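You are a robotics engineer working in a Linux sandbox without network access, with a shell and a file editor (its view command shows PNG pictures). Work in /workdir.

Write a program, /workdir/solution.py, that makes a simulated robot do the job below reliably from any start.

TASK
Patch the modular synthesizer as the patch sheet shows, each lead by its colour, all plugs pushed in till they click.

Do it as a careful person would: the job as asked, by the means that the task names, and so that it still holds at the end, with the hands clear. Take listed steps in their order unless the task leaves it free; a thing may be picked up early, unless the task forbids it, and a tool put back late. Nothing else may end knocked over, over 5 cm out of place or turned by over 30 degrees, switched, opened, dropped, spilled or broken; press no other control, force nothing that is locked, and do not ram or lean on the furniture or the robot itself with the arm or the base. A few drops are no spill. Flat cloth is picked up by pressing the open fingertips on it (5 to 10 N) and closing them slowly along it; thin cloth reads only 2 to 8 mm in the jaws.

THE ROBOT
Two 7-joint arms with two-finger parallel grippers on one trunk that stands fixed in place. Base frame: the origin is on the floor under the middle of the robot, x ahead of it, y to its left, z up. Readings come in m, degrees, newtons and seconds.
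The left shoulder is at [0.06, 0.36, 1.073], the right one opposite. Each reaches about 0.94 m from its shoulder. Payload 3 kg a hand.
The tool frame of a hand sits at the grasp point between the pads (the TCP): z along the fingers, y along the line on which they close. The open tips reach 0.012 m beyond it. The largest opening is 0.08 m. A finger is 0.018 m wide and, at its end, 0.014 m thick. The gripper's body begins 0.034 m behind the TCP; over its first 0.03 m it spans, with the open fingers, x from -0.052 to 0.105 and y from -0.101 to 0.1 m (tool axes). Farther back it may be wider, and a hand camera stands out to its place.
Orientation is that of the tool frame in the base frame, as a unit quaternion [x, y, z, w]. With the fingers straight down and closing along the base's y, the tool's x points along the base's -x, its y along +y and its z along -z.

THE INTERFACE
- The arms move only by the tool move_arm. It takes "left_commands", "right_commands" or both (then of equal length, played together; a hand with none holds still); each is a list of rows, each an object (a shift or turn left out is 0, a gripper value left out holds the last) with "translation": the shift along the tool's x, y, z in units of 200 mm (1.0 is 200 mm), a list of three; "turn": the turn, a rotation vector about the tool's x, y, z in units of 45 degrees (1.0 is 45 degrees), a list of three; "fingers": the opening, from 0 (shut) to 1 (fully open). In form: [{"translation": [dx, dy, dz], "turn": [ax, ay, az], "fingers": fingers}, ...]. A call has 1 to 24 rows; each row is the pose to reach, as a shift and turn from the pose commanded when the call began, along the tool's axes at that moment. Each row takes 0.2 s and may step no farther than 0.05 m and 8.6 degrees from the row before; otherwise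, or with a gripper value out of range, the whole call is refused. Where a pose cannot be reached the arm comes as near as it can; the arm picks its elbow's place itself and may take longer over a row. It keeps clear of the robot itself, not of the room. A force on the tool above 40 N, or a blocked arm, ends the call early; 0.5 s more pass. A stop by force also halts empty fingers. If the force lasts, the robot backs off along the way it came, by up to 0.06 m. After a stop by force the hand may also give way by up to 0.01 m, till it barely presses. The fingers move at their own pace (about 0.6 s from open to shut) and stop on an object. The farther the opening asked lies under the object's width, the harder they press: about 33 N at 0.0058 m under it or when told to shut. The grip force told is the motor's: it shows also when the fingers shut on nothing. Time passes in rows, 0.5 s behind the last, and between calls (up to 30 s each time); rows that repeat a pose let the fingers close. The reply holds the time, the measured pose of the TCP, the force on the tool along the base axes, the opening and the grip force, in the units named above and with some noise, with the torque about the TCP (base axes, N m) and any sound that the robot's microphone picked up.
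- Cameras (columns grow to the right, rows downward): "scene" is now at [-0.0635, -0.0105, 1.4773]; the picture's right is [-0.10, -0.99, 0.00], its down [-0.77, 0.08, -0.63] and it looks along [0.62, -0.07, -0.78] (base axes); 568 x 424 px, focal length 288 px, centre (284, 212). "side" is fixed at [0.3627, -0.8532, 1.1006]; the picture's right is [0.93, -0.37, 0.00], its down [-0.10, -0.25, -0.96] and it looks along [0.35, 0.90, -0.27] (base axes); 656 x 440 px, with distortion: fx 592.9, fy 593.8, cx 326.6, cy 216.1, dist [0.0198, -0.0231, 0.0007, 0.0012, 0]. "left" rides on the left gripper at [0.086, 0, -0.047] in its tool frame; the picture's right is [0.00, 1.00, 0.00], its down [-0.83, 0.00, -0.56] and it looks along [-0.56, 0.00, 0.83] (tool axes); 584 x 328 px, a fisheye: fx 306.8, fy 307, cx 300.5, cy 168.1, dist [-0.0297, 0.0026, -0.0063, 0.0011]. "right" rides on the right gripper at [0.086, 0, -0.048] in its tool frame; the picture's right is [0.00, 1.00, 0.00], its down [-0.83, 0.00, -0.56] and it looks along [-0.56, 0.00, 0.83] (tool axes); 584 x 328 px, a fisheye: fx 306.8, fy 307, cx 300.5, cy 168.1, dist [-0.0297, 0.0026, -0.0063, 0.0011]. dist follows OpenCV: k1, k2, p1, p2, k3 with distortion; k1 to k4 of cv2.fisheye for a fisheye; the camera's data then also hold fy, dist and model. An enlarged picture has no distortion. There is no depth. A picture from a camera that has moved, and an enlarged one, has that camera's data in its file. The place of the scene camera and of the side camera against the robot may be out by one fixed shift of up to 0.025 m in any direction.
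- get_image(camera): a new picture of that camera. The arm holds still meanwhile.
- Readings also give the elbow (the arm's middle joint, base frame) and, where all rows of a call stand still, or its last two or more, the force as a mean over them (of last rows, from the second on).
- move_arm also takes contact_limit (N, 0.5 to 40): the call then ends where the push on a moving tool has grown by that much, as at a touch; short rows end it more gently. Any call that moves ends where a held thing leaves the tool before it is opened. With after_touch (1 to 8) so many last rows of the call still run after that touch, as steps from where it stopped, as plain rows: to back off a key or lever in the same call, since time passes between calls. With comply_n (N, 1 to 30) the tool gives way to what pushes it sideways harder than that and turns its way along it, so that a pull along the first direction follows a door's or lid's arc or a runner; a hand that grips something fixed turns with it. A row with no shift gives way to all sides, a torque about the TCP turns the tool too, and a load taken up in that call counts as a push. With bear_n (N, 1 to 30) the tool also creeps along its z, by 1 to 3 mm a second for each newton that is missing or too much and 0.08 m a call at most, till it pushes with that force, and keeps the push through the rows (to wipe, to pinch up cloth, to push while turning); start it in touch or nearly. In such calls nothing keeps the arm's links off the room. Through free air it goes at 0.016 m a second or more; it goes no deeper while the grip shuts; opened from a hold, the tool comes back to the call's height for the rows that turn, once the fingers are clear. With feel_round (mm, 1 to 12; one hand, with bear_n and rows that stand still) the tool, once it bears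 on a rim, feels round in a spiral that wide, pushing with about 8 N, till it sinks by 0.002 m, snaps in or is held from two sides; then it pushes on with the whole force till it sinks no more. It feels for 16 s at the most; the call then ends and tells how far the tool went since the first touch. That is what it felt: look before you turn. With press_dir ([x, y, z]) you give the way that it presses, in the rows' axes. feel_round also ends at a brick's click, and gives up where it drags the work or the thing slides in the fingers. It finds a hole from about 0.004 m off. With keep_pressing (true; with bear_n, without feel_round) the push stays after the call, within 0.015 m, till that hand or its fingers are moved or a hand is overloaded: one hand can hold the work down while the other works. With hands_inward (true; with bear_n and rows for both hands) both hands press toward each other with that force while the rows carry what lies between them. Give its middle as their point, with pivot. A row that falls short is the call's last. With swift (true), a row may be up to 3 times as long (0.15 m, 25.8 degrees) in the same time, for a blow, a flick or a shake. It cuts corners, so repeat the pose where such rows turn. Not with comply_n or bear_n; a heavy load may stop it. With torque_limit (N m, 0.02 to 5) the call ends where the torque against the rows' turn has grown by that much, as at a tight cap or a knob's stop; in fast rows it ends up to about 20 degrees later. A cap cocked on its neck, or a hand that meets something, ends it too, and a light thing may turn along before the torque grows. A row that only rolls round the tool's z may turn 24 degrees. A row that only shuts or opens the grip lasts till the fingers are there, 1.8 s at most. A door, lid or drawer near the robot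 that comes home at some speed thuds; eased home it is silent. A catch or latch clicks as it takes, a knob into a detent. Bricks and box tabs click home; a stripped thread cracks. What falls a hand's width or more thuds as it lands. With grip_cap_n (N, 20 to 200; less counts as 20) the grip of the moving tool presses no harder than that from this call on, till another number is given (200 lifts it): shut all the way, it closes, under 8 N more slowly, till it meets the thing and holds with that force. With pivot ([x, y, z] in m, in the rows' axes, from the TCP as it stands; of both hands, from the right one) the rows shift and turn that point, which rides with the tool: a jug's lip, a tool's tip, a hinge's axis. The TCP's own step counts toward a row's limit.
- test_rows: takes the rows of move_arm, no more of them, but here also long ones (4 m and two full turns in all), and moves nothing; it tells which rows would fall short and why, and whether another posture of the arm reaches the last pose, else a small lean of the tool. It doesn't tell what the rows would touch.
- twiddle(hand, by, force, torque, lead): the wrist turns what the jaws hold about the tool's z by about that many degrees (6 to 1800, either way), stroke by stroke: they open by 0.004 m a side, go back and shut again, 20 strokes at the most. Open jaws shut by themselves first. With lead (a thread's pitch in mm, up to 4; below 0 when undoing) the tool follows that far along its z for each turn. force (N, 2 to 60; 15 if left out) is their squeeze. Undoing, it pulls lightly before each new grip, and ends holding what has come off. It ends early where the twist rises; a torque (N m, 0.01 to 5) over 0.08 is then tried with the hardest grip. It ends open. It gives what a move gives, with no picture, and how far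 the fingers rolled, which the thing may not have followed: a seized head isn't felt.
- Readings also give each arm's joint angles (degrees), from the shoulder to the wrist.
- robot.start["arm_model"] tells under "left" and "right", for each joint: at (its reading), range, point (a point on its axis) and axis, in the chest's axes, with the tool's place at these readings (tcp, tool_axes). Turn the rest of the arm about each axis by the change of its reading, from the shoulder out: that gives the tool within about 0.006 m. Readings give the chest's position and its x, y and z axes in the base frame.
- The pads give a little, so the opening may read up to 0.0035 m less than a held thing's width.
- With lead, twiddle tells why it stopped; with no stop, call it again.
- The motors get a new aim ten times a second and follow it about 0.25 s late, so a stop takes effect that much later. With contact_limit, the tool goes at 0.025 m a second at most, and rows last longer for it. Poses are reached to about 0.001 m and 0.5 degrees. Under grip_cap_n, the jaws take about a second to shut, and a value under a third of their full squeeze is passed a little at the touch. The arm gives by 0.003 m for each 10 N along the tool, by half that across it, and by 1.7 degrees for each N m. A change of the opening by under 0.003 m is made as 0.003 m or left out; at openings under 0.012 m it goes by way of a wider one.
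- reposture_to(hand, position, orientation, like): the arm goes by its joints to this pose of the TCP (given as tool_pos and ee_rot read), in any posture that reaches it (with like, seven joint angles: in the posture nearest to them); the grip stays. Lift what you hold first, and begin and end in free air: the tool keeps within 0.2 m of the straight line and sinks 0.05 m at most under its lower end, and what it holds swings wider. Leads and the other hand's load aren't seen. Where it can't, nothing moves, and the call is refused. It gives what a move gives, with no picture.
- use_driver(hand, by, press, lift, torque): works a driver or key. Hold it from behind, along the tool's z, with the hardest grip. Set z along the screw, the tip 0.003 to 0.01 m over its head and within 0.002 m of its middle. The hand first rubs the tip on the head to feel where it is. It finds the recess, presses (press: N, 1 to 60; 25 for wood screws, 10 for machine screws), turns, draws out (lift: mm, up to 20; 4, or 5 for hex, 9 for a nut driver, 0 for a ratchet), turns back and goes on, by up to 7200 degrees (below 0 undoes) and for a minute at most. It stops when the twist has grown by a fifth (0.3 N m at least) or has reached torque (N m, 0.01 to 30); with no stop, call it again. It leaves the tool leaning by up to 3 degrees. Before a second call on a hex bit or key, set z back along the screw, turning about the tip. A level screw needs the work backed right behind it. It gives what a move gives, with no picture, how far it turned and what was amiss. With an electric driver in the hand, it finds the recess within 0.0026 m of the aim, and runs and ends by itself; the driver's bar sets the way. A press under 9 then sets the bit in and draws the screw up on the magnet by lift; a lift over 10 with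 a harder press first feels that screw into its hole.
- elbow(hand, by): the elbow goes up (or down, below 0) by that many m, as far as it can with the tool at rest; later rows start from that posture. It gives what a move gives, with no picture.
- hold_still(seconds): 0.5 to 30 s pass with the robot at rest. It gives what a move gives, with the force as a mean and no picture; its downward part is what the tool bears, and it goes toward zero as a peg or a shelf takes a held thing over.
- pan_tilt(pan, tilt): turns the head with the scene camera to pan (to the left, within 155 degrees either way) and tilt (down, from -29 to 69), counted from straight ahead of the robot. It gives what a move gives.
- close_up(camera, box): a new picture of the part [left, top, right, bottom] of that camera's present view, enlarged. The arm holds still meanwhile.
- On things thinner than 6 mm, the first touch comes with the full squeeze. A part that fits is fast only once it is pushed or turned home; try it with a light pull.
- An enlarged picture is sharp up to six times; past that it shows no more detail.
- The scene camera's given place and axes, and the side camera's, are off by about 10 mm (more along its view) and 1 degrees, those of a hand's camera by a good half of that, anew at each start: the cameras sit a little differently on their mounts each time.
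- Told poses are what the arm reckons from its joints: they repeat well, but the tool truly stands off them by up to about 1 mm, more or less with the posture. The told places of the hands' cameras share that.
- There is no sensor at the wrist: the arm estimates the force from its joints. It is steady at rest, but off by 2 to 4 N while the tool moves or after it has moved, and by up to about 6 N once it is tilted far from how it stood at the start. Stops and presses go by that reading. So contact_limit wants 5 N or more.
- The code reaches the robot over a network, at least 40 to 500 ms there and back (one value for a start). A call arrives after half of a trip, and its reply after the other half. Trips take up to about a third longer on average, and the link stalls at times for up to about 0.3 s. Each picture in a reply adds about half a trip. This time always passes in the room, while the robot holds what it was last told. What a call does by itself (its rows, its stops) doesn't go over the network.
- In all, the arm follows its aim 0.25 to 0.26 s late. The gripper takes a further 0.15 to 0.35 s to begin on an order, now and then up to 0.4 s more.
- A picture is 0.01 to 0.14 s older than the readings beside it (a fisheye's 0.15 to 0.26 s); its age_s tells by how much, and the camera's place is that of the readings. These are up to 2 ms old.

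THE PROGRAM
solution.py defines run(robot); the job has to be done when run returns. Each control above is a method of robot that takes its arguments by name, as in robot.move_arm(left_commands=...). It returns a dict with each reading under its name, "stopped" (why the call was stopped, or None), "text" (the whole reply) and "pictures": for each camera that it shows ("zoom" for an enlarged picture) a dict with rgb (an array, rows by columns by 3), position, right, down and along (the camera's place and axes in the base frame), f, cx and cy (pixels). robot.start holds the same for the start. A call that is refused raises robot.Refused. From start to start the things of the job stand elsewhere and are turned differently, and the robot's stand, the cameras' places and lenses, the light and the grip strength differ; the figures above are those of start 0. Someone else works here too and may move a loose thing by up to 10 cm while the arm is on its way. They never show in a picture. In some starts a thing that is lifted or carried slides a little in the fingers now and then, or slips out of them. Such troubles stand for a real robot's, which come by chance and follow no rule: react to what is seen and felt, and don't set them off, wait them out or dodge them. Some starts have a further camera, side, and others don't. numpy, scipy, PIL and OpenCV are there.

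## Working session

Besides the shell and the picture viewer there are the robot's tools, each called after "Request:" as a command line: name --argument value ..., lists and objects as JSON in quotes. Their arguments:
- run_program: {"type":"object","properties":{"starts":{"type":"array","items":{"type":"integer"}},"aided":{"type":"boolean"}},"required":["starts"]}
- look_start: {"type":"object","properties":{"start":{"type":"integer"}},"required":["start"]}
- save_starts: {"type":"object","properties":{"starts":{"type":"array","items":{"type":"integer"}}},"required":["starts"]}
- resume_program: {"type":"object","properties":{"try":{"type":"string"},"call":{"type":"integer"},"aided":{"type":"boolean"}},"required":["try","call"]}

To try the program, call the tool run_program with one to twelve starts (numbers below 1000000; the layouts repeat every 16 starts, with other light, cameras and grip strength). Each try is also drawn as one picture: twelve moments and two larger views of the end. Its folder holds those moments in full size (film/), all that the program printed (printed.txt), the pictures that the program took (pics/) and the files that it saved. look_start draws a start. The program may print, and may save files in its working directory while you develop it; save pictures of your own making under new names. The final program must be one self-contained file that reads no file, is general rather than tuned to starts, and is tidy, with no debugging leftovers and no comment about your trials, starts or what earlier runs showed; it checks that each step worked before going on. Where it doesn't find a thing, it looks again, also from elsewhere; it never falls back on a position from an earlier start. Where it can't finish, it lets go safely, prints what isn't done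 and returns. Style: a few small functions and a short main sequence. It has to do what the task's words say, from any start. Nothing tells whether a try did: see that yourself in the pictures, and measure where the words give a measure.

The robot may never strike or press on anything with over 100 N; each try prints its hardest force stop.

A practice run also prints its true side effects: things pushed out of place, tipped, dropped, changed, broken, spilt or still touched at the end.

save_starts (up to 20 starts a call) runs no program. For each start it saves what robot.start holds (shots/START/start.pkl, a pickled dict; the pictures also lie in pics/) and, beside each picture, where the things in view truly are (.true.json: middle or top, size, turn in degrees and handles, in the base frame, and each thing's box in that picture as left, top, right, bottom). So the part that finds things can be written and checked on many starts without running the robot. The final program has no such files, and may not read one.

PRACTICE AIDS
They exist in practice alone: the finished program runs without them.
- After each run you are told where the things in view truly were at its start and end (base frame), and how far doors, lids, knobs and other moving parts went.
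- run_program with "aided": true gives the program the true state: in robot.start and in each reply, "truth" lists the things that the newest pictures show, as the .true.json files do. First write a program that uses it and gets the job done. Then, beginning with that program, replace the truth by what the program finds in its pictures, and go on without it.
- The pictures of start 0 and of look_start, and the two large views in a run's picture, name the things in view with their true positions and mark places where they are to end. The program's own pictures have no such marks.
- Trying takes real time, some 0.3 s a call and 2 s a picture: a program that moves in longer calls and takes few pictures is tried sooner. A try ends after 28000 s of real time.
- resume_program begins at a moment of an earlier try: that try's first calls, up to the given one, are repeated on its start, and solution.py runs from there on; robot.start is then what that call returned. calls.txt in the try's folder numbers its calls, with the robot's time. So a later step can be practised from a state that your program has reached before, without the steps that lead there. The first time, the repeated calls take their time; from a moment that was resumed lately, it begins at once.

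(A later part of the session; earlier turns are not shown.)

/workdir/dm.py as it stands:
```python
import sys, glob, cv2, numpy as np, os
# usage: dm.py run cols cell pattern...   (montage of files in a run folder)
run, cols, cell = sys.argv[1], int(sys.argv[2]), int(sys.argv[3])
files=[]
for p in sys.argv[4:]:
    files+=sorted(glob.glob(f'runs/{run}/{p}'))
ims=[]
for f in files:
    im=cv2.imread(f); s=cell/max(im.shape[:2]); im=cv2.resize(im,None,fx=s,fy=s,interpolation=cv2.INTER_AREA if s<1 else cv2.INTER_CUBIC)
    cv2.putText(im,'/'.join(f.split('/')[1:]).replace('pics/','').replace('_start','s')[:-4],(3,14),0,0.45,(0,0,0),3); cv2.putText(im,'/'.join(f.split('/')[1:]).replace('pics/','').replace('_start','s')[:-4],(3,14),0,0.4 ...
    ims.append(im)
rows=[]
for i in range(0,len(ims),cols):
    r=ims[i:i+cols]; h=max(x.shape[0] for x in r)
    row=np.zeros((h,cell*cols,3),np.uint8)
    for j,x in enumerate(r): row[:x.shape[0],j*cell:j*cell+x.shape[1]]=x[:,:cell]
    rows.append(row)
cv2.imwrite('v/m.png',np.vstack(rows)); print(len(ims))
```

```bash
cd /workdir && for s in 0 3 5; do echo "######## $s"; grep -v '^    ok\|^scene\|^show.*pick\|^\[' runs/013_start$s/log.txt | cut -c1-190 | awk '!(/^show/ && prev ~ /^poke/) {print} {prev=$0}'; done
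```

```text
######## 0
calibration [-0.0044  0.0016 -0.006   0.0074 -0.0126 -0.009   0.0008 -0.0042  0.0059 -0.0025 -0.0101 -0.0024] [0.7801 0.1842 0.794 ] -84.98607773806992 [6, 10, 7, 9, 5, 7, 6, 8] [0.0645 0.15
===== pink MAIN IN 0 41.8
search pink [(1.06, [0.514, 0.023, -0.048], 65), (0.99, [0.536, 0.061, -0.048], 65), (0.75, [0.587, 0.033, -0.048], -105), (0.72, [0.566, -0.005, -0.048], -105)]
grasp 2.0 [ 0.8421 -0.3388  0.7549] [-103.  -15.    0.]
grasp 3.7 [ 0.8415 -0.338   0.7547] [-104.  -13.    0.]
short by -3.177730377645904e-05
spot -0.08000000000000002
show 4 held 0.729 [13.1  0.4 13.2] 78.6 [26.8  0.4 16. ] 0.0101
show 6 held 0.947 [ 9.4  0.1 20.2] 23.2 [14.9  0.  33.1] 0.0101
jack MAIN IN True 3 [-0.0102 -0.176  -0.525 ]
show 10 held 0.912 [ 9.5  0.3 19.6] 23.1 [15.   0.3 32.5] 0.0104
poke 0 0 [ 0.0284 -0.2822 -3.3493] [1.  0.7 1.7]
poke 0 0 [ 0.0197 -0.3818 -7.4493] [-0.7 -0.4  1.8]
push True [  0.0996  -0.0087 -14.3453] [ 3.1 -0.4  9.7]
seated [  0.1171   0.1905 -14.3453] [ 1.9 -0.2  1.3]
===== pink VCA OUT 0 111.0
search pink [(1.14, [0.287, -0.141, -0.048], 165), (0.79, [0.376, -0.012, 0.005], -25), (0.76, [0.314, -0.067, -0.048], -15), (0.68, [0.288, -0.153, -0.048], 175)]
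grasp 5.1 [ 0.6773 -0.1178  0.7563] [-15.  -2.   0.]
grasp 1.4 [ 0.6774 -0.1212  0.7602] [-12.   0.   0.]
short by 0.000605028565604071
show 14 held 0.92 [11.7  0.3 13.3] 65.7 [24.5  0.3 19. ] 0.0101
show 16 held 0.936 [ 8.9  0.1 18.9] 24.2 [14.7  0.  31.6] 0.0104
jack VCA OUT True 2 [ 0.241  -0.2302 -0.4597]
show 20 held 0.942 [ 9.5  0.3 19.5] 23.5 [15.1  0.3 32.4] 0.0104
poke 0 0 [-0.4519 -0.4243 -4.1211] [-2.   1.1  0.6]
poke 0 0 [-0.3002 -0.6351 -7.9219] [-0.2  0.7  1.7]
push True [  0.       0.     -14.6213] [1.5 0.3 7.4]
seated [  0.0262   0.2989 -14.6213] [ 0.   1.5 -1.4]
===== yellow VCO PITCH 0 175.0
search yellow [(1.14, [0.048, -0.134, -0.048], -115), (1.14, [0.022, -0.17, -0.048], -115), (0.76, [0.033, -0.176, -0.048], -115), (0.68, [0.058, -0.14, -0.048], -115)]
grasp 3.4 [0.6177 0.1586 0.7533] [53. -2.  0.]
grasp 2.6 [0.6164 0.1573 0.7535] [63. -3.  0.]
short by 0.00035481933992898007
spot -4.163336342344337e-17
show 25 held 0.696 [12.4  0.2  7.9] 90.4 [26.4  0.   7.8] 0.0098
show 27 held 0.931 [ 8.6  0.1 18.3] 25.5 [14.7  0.2 30.9] 0.0104
jack VCO PITCH True 5 [ 0.3142 -0.3076  0.0906]
show 31 held 0.869 [ 8.7  0.2 18. ] 25.1 [14.7  0.2 30.7] 0.0104
poke 0 0 [ 0.022  -1.0314 -3.2951] [ 1.4 -1.8  2.6]
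poke 0 0 [-0.2401 -0.9301 -6.6955] [ 2.2 -2.6  2.6]
push False [ 0.0087  0.0996 -9.7965] [ 0.4 -0.9 16.4]
push True [ -0.0384   0.7061 -14.9965] [ 2.5 -2.  16.5]
seated [ -0.021    0.9053 -14.8965] [ 4.3 -4.3  1.2]
===== yellow KEYS PITCH 0 241.9
search yellow [(1.09, [0.066, -0.169, -0.048], -175), (0.85, [0.039, 0.031, 0.005], -35), (0.76, [0.067, -0.181, -0.048], -175), (0.64, [0.056, -0.067, -0.048], 15)]
grasp 0.5 [0.6314 0.1049 0.7549] [  5. -15.   0.]
grasp 0.0 [0.629  0.1036 0.7567] [10.  0.  0.]
short by -0.0007556613723513905
show 35 held 0.466 [12.   0.4  7.3] 74.0 [25.5  0.3 11.2] 0.0112
show 37 held 0.593 [ 8.8  0.2 17.3] 24.5 [14.6  0.1 30.1] 0.0115
jack KEYS PITCH True 4 [ 0.2664 -0.7205 -0.0436]
show 41 held 0.57 [ 9.2  0.1 17.6] 23.9 [14.9 -0.1 30.4] 0.0115
poke 0 0 [-0.6155 -0.9833  0.2033] [-2.9  2.1  8.8]
poke 0 -1.5 [ 0.2896 -2.5964 -2.67  ] [ 0.9 -3.5  2.4]
poke 0 -1.5 [ 0.3452 -2.6992 -6.7694] [ 1.5 -3.5  3.7]
push True [  0.0175   0.1992 -13.0651] [ 4.4 -0.8 10.7]
seated [  0.035    0.3985 -13.0651] [ 2.1 -1.5  2.2]
######## 3
calibration [ 0.0034 -0.003   0.0047 -0.0034 -0.0025  0.0002 -0.0027  0.0038  0.0064 -0.0021  0.0041  0.0034] [0.7647 0.1856 0.7928] -91.95625888950615 [6, 9, 7, 9, 5, 8, 6, 7] [0.1179 0.395
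===== pink MAIN IN 0 36.0
search pink [(1.01, [0.501, 0.103, -0.048], 108), (0.92, [0.488, 0.143, -0.048], 108), (0.78, [0.558, 0.115, -0.048], -92), (0.75, [0.546, 0.157, -0.048], -92)]
grasp 2.0 [ 0.8542 -0.3323  0.7538] [-84. -15.   0.]
grasp 2.5 [ 0.8566 -0.3307  0.7536] [-86. -14.   0.]
short by 0.00025756205335736304
spot -0.040000000000000036
show 4 held 0.519 [11.5  0.8 11.6] 79.0 [25.2  0.8 14.2] 0.0103
show 6 held 0.947 [ 9.5  0.1 20. ] 22.7 [14.9  0.  32.9] 0.0105
jack MAIN IN True 3 [0.1174 0.9287 0.2979]
show 10 held 0.857 [ 8.5 -0.3 19.2] 22.6 [13.9 -0.3 32.1] 0.0105
poke 0 0 [ 0.2431 -0.3336 -2.7524] [-1.1 -1.3  4.4]
poke 0 0 [ 0.0432 -0.3404 -7.1524] [0.2 0.7 5.2]
push True [  0.0068  -0.1999 -13.8501] [-1.7 -0.5 13.1]
seated [  0.       0.     -13.8501] [-3.6  0.6  4.4]
===== pink VCA OUT 0 99.5
search pink [(1.12, [0.322, -0.152, -0.048], 168), (0.82, [0.363, -0.06, 0.005], 138), (0.75, [0.336, -0.066, -0.048], -12), (0.71, [0.325, -0.164, -0.048], 178)]
grasp 1.2 [ 0.6154 -0.1339  0.7538] [-12. -15.   0.]
grasp 0.0 [ 0.6145 -0.1357  0.7564] [-12.   0.   0.]
short by 0.0003590966575927057
show 14 held 0.797 [14.3  0.4  8.7] 75.2 [27.9  0.5 12.3] 0.0105
show 16 held 0.914 [ 9.6  0.4 17. ] 24.5 [15.4  0.3 29.7] 0.0105
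jack VCA OUT True 2 [-0.0128  0.8209  0.3471]
show 20 held 0.875 [ 9.   0.  16.2] 24.5 [14.8 -0.  28.9] 0.0105
poke 0 0 [-0.2328  0.211  -1.259 ] [-2.8  1.9  6.8]
poke 0 0 [-0.2551  0.4375 -1.4643] [-4.9  1.  13.5]
poke 0 -1.5 [ 0.2361 -0.1772 -1.144 ] [ 1.9 -0.1  6.1]
poke 0 1.5 [ 0.3157  1.3575 -1.7935] [-2.4 -0.6  5.5]
poke 0 1.5 [ 0.1276  1.4653 -1.9938] [-4.4 -1.6 12.3]
poke 0 -3 [ 0.4638 -3.4638 -0.1114] [-2.4 -0.6 10.1]
poke 1.3 -0.7 [ 1.6422 -0.5863  0.4453] [-4.7 -2.7 10.6]
poke -1.3 -0.7 [-1.1435 -0.2314  0.2795] [-1.  -2.8  9.8]
poke 1.3 0.9 [ 0.4191  2.0009 -1.7315] [ 1.1 -0.5  7.8]
poke 1.3 0.9 [ 0.4054  2.0644 -1.8308] [-0.2 -1.5 13.1]
poke -1.3 0.9 [-1.2144  1.7025 -1.6996] [ 1.  -1.3  5.4]
poke -1.3 0.9 [-1.3122  1.6635 -1.8982] [-1.1 -2.8 12.2]
poke 0 3 [-0.194   3.4733 -2.4471] [0.9 1.9 4.6]
poke 0 3 [-0.296   3.4911 -2.6497] [-3.7 -0.4 11.9]
TROUBLE the hole was not found
===== pink VCA OUT 1 195.9
search pink [(1.13, [0.361, -0.129, -0.048], 68), (0.82, [0.424, 0.032, -0.048], 28), (0.76, [0.417, -0.149, -0.048], -112), (0.7, [0.446, -0.058, -0.048], 178)]
grasp 7.2 [ 0.6171 -0.1833  0.7568] [-112.  -15.   -9.]
grasp 6.9 [ 0.6178 -0.1838  0.7568] [-116.  -15.   -9.]
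    BAD right t=209.6 at [0.6179, -0.1836, 0.7572] F [-0.4, 1.5, 1.6] w 0.0199 q [20, 37, 2, 124, 40, 3, 99] el [0.3, -0.27, 1.28] ["stopped in row 4 (right hand): the force on the tool chan
short by 0.0018161261348271784
show 33 held 0.252 [10.1  0.9 14.5] 75.5 [23.7  1.1 18.1] 0.0113
show 35 held 0.32 [ 9.9  0.6 19.5] 24.3 [15.6  0.6 32.2] 0.0118
jack VCA OUT True 2 [-0.0068  0.5625  0.2847]
show 39 held 0.555 [ 9.5  0.6 18.7] 24.1 [15.2  0.2 31.4] 0.0118
poke 0 0 [-0.2366 -0.0992 -0.4249] [-3.   0.3 11.1]
poke 0 -1.5 [-0.0285 -1.1575 -3.4089] [-0.4 -0.9  5.3]
poke 0 -1.5 [ 0.0634 -0.8856 -6.9112] [-2.3  0.3  6.5]
push False [-0.1862 -0.4066 -8.4036] [-6.4 -3.1 23.1]
push False [-0.1862 -0.4066 -9.8036] [-4.1 -3.4 26.4]
push True [  0.0137  -0.3998 -15.8036] [-2.8 -3.4 22.6]
seated [ -0.0965  -0.1034 -15.7036] [ 1.4  0.1 -1.1]
===== yellow VCO PITCH 0 266.9
search yellow [(1.15, [0.021, -0.18, -0.048], -102), (1.14, [0.029, -0.136, -0.048], -102), (0.72, [0.041, -0.138, -0.048], -102), (0.69, [0.033, -0.181, -0.048], -102)]
grasp 1.5 [0.587  0.1827 0.7521] [78. -2.  0.]
grasp 1.4 [0.5872 0.1846 0.7543] [ 89. -17.   0.]
short by 0.00030303824503497
spot -4.163336342344337e-17
show 45 held 0.654 [11.9 -0.5 12.7] 76.4 [25.5 -0.5 16. ] 0.0101
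show 47 held 0.947 [ 9.9 -0.2 20.1] 23.7 [15.5 -0.3 32.9] 0.0103
jack VCO PITCH True 3 [0.2126 0.1905 0.3657]
show 51 held 0.823 [ 9.2 -0.2 19.2] 23.7 [14.8 -0.3 32. ] 0.0105
poke 0 0 [-0.085  -0.6477 -3.5918] [-0.6  1.   3.8]
poke 0 0 [ 0.1183 -0.7408 -7.8918] [-2.4  2.3  4.4]
push True [  0.293    0.2101 -14.5915] [-1.   3.  12.6]
seated [  0.2896   0.3101 -14.5915] [0.2 1.5 1.9]
===== yellow KEYS PITCH 0 326.6
search yellow [(1.14, [0.074, -0.162, -0.048], 168), (0.8, [0.06, -0.063, 0.005], -152), (0.78, [0.071, -0.174, -0.048], 168), (0.74, [0.036, -0.01, 0.005], 18)]
grasp 0.5 [0.6143 0.1147 0.7538] [-12. -15.   0.]
grasp 0.0 [0.6114 0.1166 0.756 ] [-13.   0.   0.]
short by 0.0005271203959408277
show 55 held 0.527 [13.4 -0.1  9.9] 71.8 [26.7 -0.1 14.2] 0.0115
show 57 held 0.569 [10.3  0.4 19. ] 22.8 [15.7  0.1 31.9] 0.0115
jack KEYS PITCH True 3 [0.1973 0.2562 0.2954]
show 61 held 0.608 [10.   0.2 18.4] 22.5 [15.3 -0.1 31.3] 0.0115
poke 0 0 [ 0.4716 -1.6235 -3.1069] [-3.5  2.2  4.4]
poke 0 0 [ 0.5555 -1.0839 -6.8158] [-4.   3.8  6.4]
push False [ 0.1034 -0.0965 -8.0175] [-5.   6.4 22.2]
push False [-0.0931 -0.2033 -8.7175] [-4.3  6.9 26.2]
push False [-0.0897 -0.3032 -9.2175] [-3.5  7.5 30.6]
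TROUBLE the plug did not click
===== yellow KEYS PITCH 1 401.9
search yellow [(1.11, [0.06, -0.127, -0.048], -62), (0.8, [0.038, -0.003, 0.005], -52), (0.74, [0.067, -0.116, -0.048], -52), (0.71, [-0.008, -0.042, 0.005], 128)]
grasp 8.1 [0.6286 0.1413 0.7553] [106.  -2.   9.]
grasp 7.6 [0.6292 0.1419 0.757 ] [122. -17.   9.]
short by 0.0007185831746855387
show 66 held 0.587 [13.1 -0.1 13. ] 75.5 [26.7 -0.2 16.5] 0.0113
show 68 held 0.378 [ 8.4 -0.  18. ] 23.4 [14.  -0.1 30.8] 0.012
jack KEYS PITCH True 3 [0.1948 0.5979 0.2825]
show 72 held 0.439 [ 7.9  0.3 17.4] 23.2 [13.4  0.3 30.2] 0.012
poke 0 0 [0.1171 0.0456 0.6032] [-3.1  3.3 11.1]
poke 0 -1.5 [ 0.1631 -2.5145 -2.9168] [-1.4  3.7  5.1]
poke 0 -1.5 [ 0.2469 -1.9679 -6.619 ] [-2.2  3.3  6.8]
push False [ 0.0102 -0.2998 -7.4173] [-3.2  5.8 22.6]
push False [ 0.1034 -0.0965 -7.9173] [-5.9  7.2 29.5]
    BAD left t=465.9 at [0.7588, 0.0532, 0.8106] F [-1.2, 2.1, 2.0] w 0.0118 q [37, 51, -14, 90, 0, 17, 28] el [0.31, 0.2, 1.21] ['heard: snap', 'stops so far: 1, the hardest at 40 N', 'stop
push True [ -0.1862  -0.4066 -15.7173] [-1.2  2.1  2. ]
seated [ -0.1862  -0.4066 -15.7173] [-3.8  2.3  0.4]
######## 5
calibration [ 0.0022  0.0023  0.0065  0.0067 -0.0033  0.0095 -0.0053 -0.0054  0.001  -0.0214 -0.001   0.0058] [0.7329 0.1789 0.7935] -82.36057916546471 [6, 10, 7, 8, 5, 8, 6, 7] [0.0789 0.22
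===== pink MAIN IN 0 36.6
search pink [(1.03, [0.491, 0.028, -0.048], 88), (0.97, [0.496, 0.068, -0.048], 98), (0.76, [0.55, 0.022, -0.048], -82), (0.75, [0.554, 0.066, -0.048], -82)]
grasp 0.5 [ 0.8259 -0.3181  0.7545] [-92. -15.   0.]
grasp 0.6 [ 0.8252 -0.3171  0.7542] [-88. -12.   0.]
short by 0.0008025595038818611
spot 0.05999999999999994
show 4 held 0.593 [12.1  0.6 11.2] 79.7 [25.8  0.6 13.7] 0.0101
show 6 held 0.949 [ 9.8  0.6 20.1] 22.9 [15.3  0.5 33. ] 0.0103
jack MAIN IN True 3 [-0.1012 -0.0356 -0.1497]
show 10 held 0.95 [ 9.7 -0.3 20.1] 22.6 [15.  -0.3 33. ] 0.0103
poke 0 0 [ 0.1346 -0.636  -3.4592] [ 0.  -1.4  3.8]
poke 0 0 [ 0.1806 -1.0458 -7.4592] [0.5 0.1 1.5]
push True [ -0.139  -0.284 -14.161] [ 1.6 -1.7 10.8]
seated [ -0.2115  -0.0725 -14.161 ] [ 1.6 -0.2  1.6]
===== pink VCA OUT 0 99.1
search pink [(1.09, [0.424, -0.098, -0.048], -162), (0.7, [0.421, -0.11, -0.048], -172), (0.66, [0.419, -0.041, -0.048], 8)]
grasp 13.5 [ 0.6989 -0.2537  0.7571] [18. 10. -9.]
grasp 16.5 [ 0.7044 -0.2497  0.757 ] [-11.   9.  -9.]
    BAD right t=109.9 at [0.7039, -0.2497, 0.7573] F [1.7, 0.7, 1.8] w 0.02 q [5, 43, 5, 110, 7, 15, 12] el [0.34, -0.33, 1.25] ["stopped in row 4 (right hand): the force on the tool changed
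short by 0.0013195252318728423
show 14 held 0.802 [16.3  0.9  8.5] 105.5 [29.8  0.9  4.7] 0.01
show 16 held 0.918 [10.   0.3 16.8] 23.5 [15.5  0.3 29.7] 0.0104
jack VCA OUT True 2 [ 0.0976  0.1609 -0.0453]
show 20 held 0.939 [10.1 -0.1 16.9] 23.0 [15.6 -0.1 29.8] 0.0104
poke 0 0 [-0.0976 -1.4231 -2.8335] [-1.3 -0.3  3.9]
poke 0 0 [-0.0384 -1.7338 -7.2335] [-0.4  0.5  4.3]
push True [ -0.0266  -0.1982 -13.9368] [ 2.4  0.5 10.7]
seated [  0.       0.     -13.8368] [ 1.  -0.3  3.4]
===== yellow VCO PITCH 0 159.8
search yellow [(1.12, [-0.105, -0.034, -0.048], -72), (1.08, [-0.112, 0.009, -0.048], -72), (0.72, [-0.267, -0.027, -0.048], 118), (0.69, [-0.093, -0.033, -0.048], -72)]
grasp 1.0 [0.6811 0.2916 0.7545] [108. -15.   0.]
grasp 0.4 [0.6804 0.2913 0.7549] [108. -15.   0.]
short by 0.00029593935795091397
spot -4.163336342344337e-17
show 25 held 0.491 [10.8 -0.3 12.5] 77.4 [24.5 -0.3 15.6] 0.0101
show 27 held 0.94 [ 9.8 -0.2 19.2] 23.3 [15.3 -0.3 32. ] 0.0104
jack VCO PITCH True 3 [-0.129   0.1775  0.2169]
show 31 held 0.828 [ 9.  -0.1 18.5] 23.3 [14.5 -0.2 31.4] 0.0104
poke 0 0 [-0.2577 -0.1335 -3.4152] [-0.2  0.9  3.7]
poke 0 0 [-0.1089 -0.2146 -7.318 ] [2.1 0.2 5. ]
push True [  0.0725  -0.2115 -14.2134] [ 3.4  0.7 12. ]
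seated [  0.0991  -0.0133 -14.2134] [ 1.2 -0.2  3.7]
===== yellow KEYS PITCH 0 219.9
search yellow [(1.12, [0.067, -0.169, -0.048], -172), (0.84, [0.041, 0.03, 0.005], -32), (0.8, [0.068, -0.181, -0.048], -172), (0.69, [0.057, -0.067, -0.048], 18)]
grasp 0.5 [0.5882 0.0917 0.7545] [  8. -15.   0.]
grasp 0.0 [0.5859 0.0906 0.7574] [13.  0.  0.]
short by 6.135203211465878e-06
show 35 held 0.596 [13.5  0.1 10.1] 73.5 [26.9  0.1 14. ] 0.0113
show 37 held 0.604 [ 9.9 -0.2 17.9] 25.1 [15.8 -0.2 30.6] 0.0116
jack KEYS PITCH True 3 [ 0.2975 -0.0896  0.4273]
show 41 held 0.888 [ 9.4 -0.1 16.8] 25.4 [15.4 -0.1 29.4] 0.0107
poke 0 0 [-0.0422  0.7787 -1.8608] [0.8 0.3 6. ]
poke 0 0 [ 0.0623  0.8448 -2.0632] [-1.3  1.5 12. ]
poke 0 -1.5 [ 0.0356 -1.438  -0.2055] [-2.5  2.4  9.6]
poke 0 1.5 [-0.023   1.812  -1.8662] [-1.9 -0.1  6. ]
poke 0 1.5 [ 0.0637  1.9412 -1.9652] [-1.2  1.  11.5]
poke 0 -3 [-0.2256 -2.8028 -0.5174] [-2.5  1.1  7.5]
poke 1.3 -0.7 [ 1.1133 -0.6166  0.0764] [-3.4  1.1  8.8]
poke -1.3 -0.7 [-1.2266 -0.2575  0.008 ] [-1.3 -0.6  9.1]
poke 1.3 0.9 [ 0.7308  0.6541 -0.3283] [-3.2  0.7  9.5]
poke -1.3 0.9 [-1.7363  1.5669 -0.2612] [-1.2  1.   8.5]
poke 0 3 [-0.1433  3.5134 -2.0446] [-0.8  0.7  6.6]
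poke 0 3 [ 0.0202  3.7549 -2.2435] [-2.9  1.8 12.1]
TROUBLE the hole was not found
===== yellow KEYS PITCH 1 313.4
search yellow [(1.13, [0.069, -0.111, -0.048], -32), (0.81, [0.041, 0.007, 0.005], -32), (0.73, [0.073, -0.099, -0.048], -22), (0.73, [-0.005, -0.047, 0.005], 148)]
grasp 15.5 [0.6178 0.104  0.7555] [-200.  -40.    0.]
grasp 10.1 [0.6209 0.1043 0.7544] [-197.  -13.    0.]
short by 0.0001940606280529389
show 54 held 0.609 [11.8 -0.1 11.1] 79.7 [25.5  0.  13.6] 0.0103
show 56 held 0.926 [ 9.5 -0.3 17.9] 23.2 [15.  -0.3 30.8] 0.0107
jack KEYS PITCH True 3 [ 0.1181 -0.1297  0.0967]
show 60 held 0.458 [10.1  0.1 18.6] 22.7 [15.5  0.1 31.5] 0.0107
poke 0 0 [-0.5307 -0.391  -1.3258] [-2.3  1.1  8.1]
poke 0 0 [-0.2835 -0.152  -1.4298] [-3.   1.8 12.8]
poke 0 -1.5 [ 0.0139 -1.7821 -4.6891] [-0.6 -0.6  3.3]
poke 0 -1.5 [-0.0982 -1.7611 -6.2891] [-0.7 -0.1  7. ]
push False [  0.0326  -0.5089 -10.9823] [-3.4  2.9 18.6]
push False [  0.1185  -0.6213 -13.2823] [-3.2  4.4 21. ]
    BAD left t=388.2 at [0.7502, 0.0476, 0.8143] F [-1.6, -0.4, 2.6] w 0.0104 q [24, 49, 0, 88, -31, 25, 59] el [0.33, 0.24, 1.22] ['heard: snap', 'stops so far: 1, the hardest at 40 N', 'st
push True [  0.33    -0.5487 -14.5823] [-1.6 -0.4  2.6]
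seated [  0.33    -0.5487 -14.5823] [-4.5  0.2  3.3]
```

```bash
cd /workdir && python3 dm.py 013_start3 5 330 'd020*' 'd021*' 'd028*' 'd029*' 'd039*' 'd061*' 'd062*' 'd068*' 'd072*' 'd073*'; cp v/m.png v/m1.png;  python3 dm.py 013_start5 5 330 'd037*' 'd041*' 'd042*' 'd043*' 'd049*' 'd050*' 'd056*' 'd060*' 'd061*' 'd062*'; python3 -c "
import cv2,numpy as np
cv2.imwrite('v/m.png',np.vstack([cv2.imread('v/m1.png'),cv2.imread('v/m.png')]))"
```

```text
10
10
```

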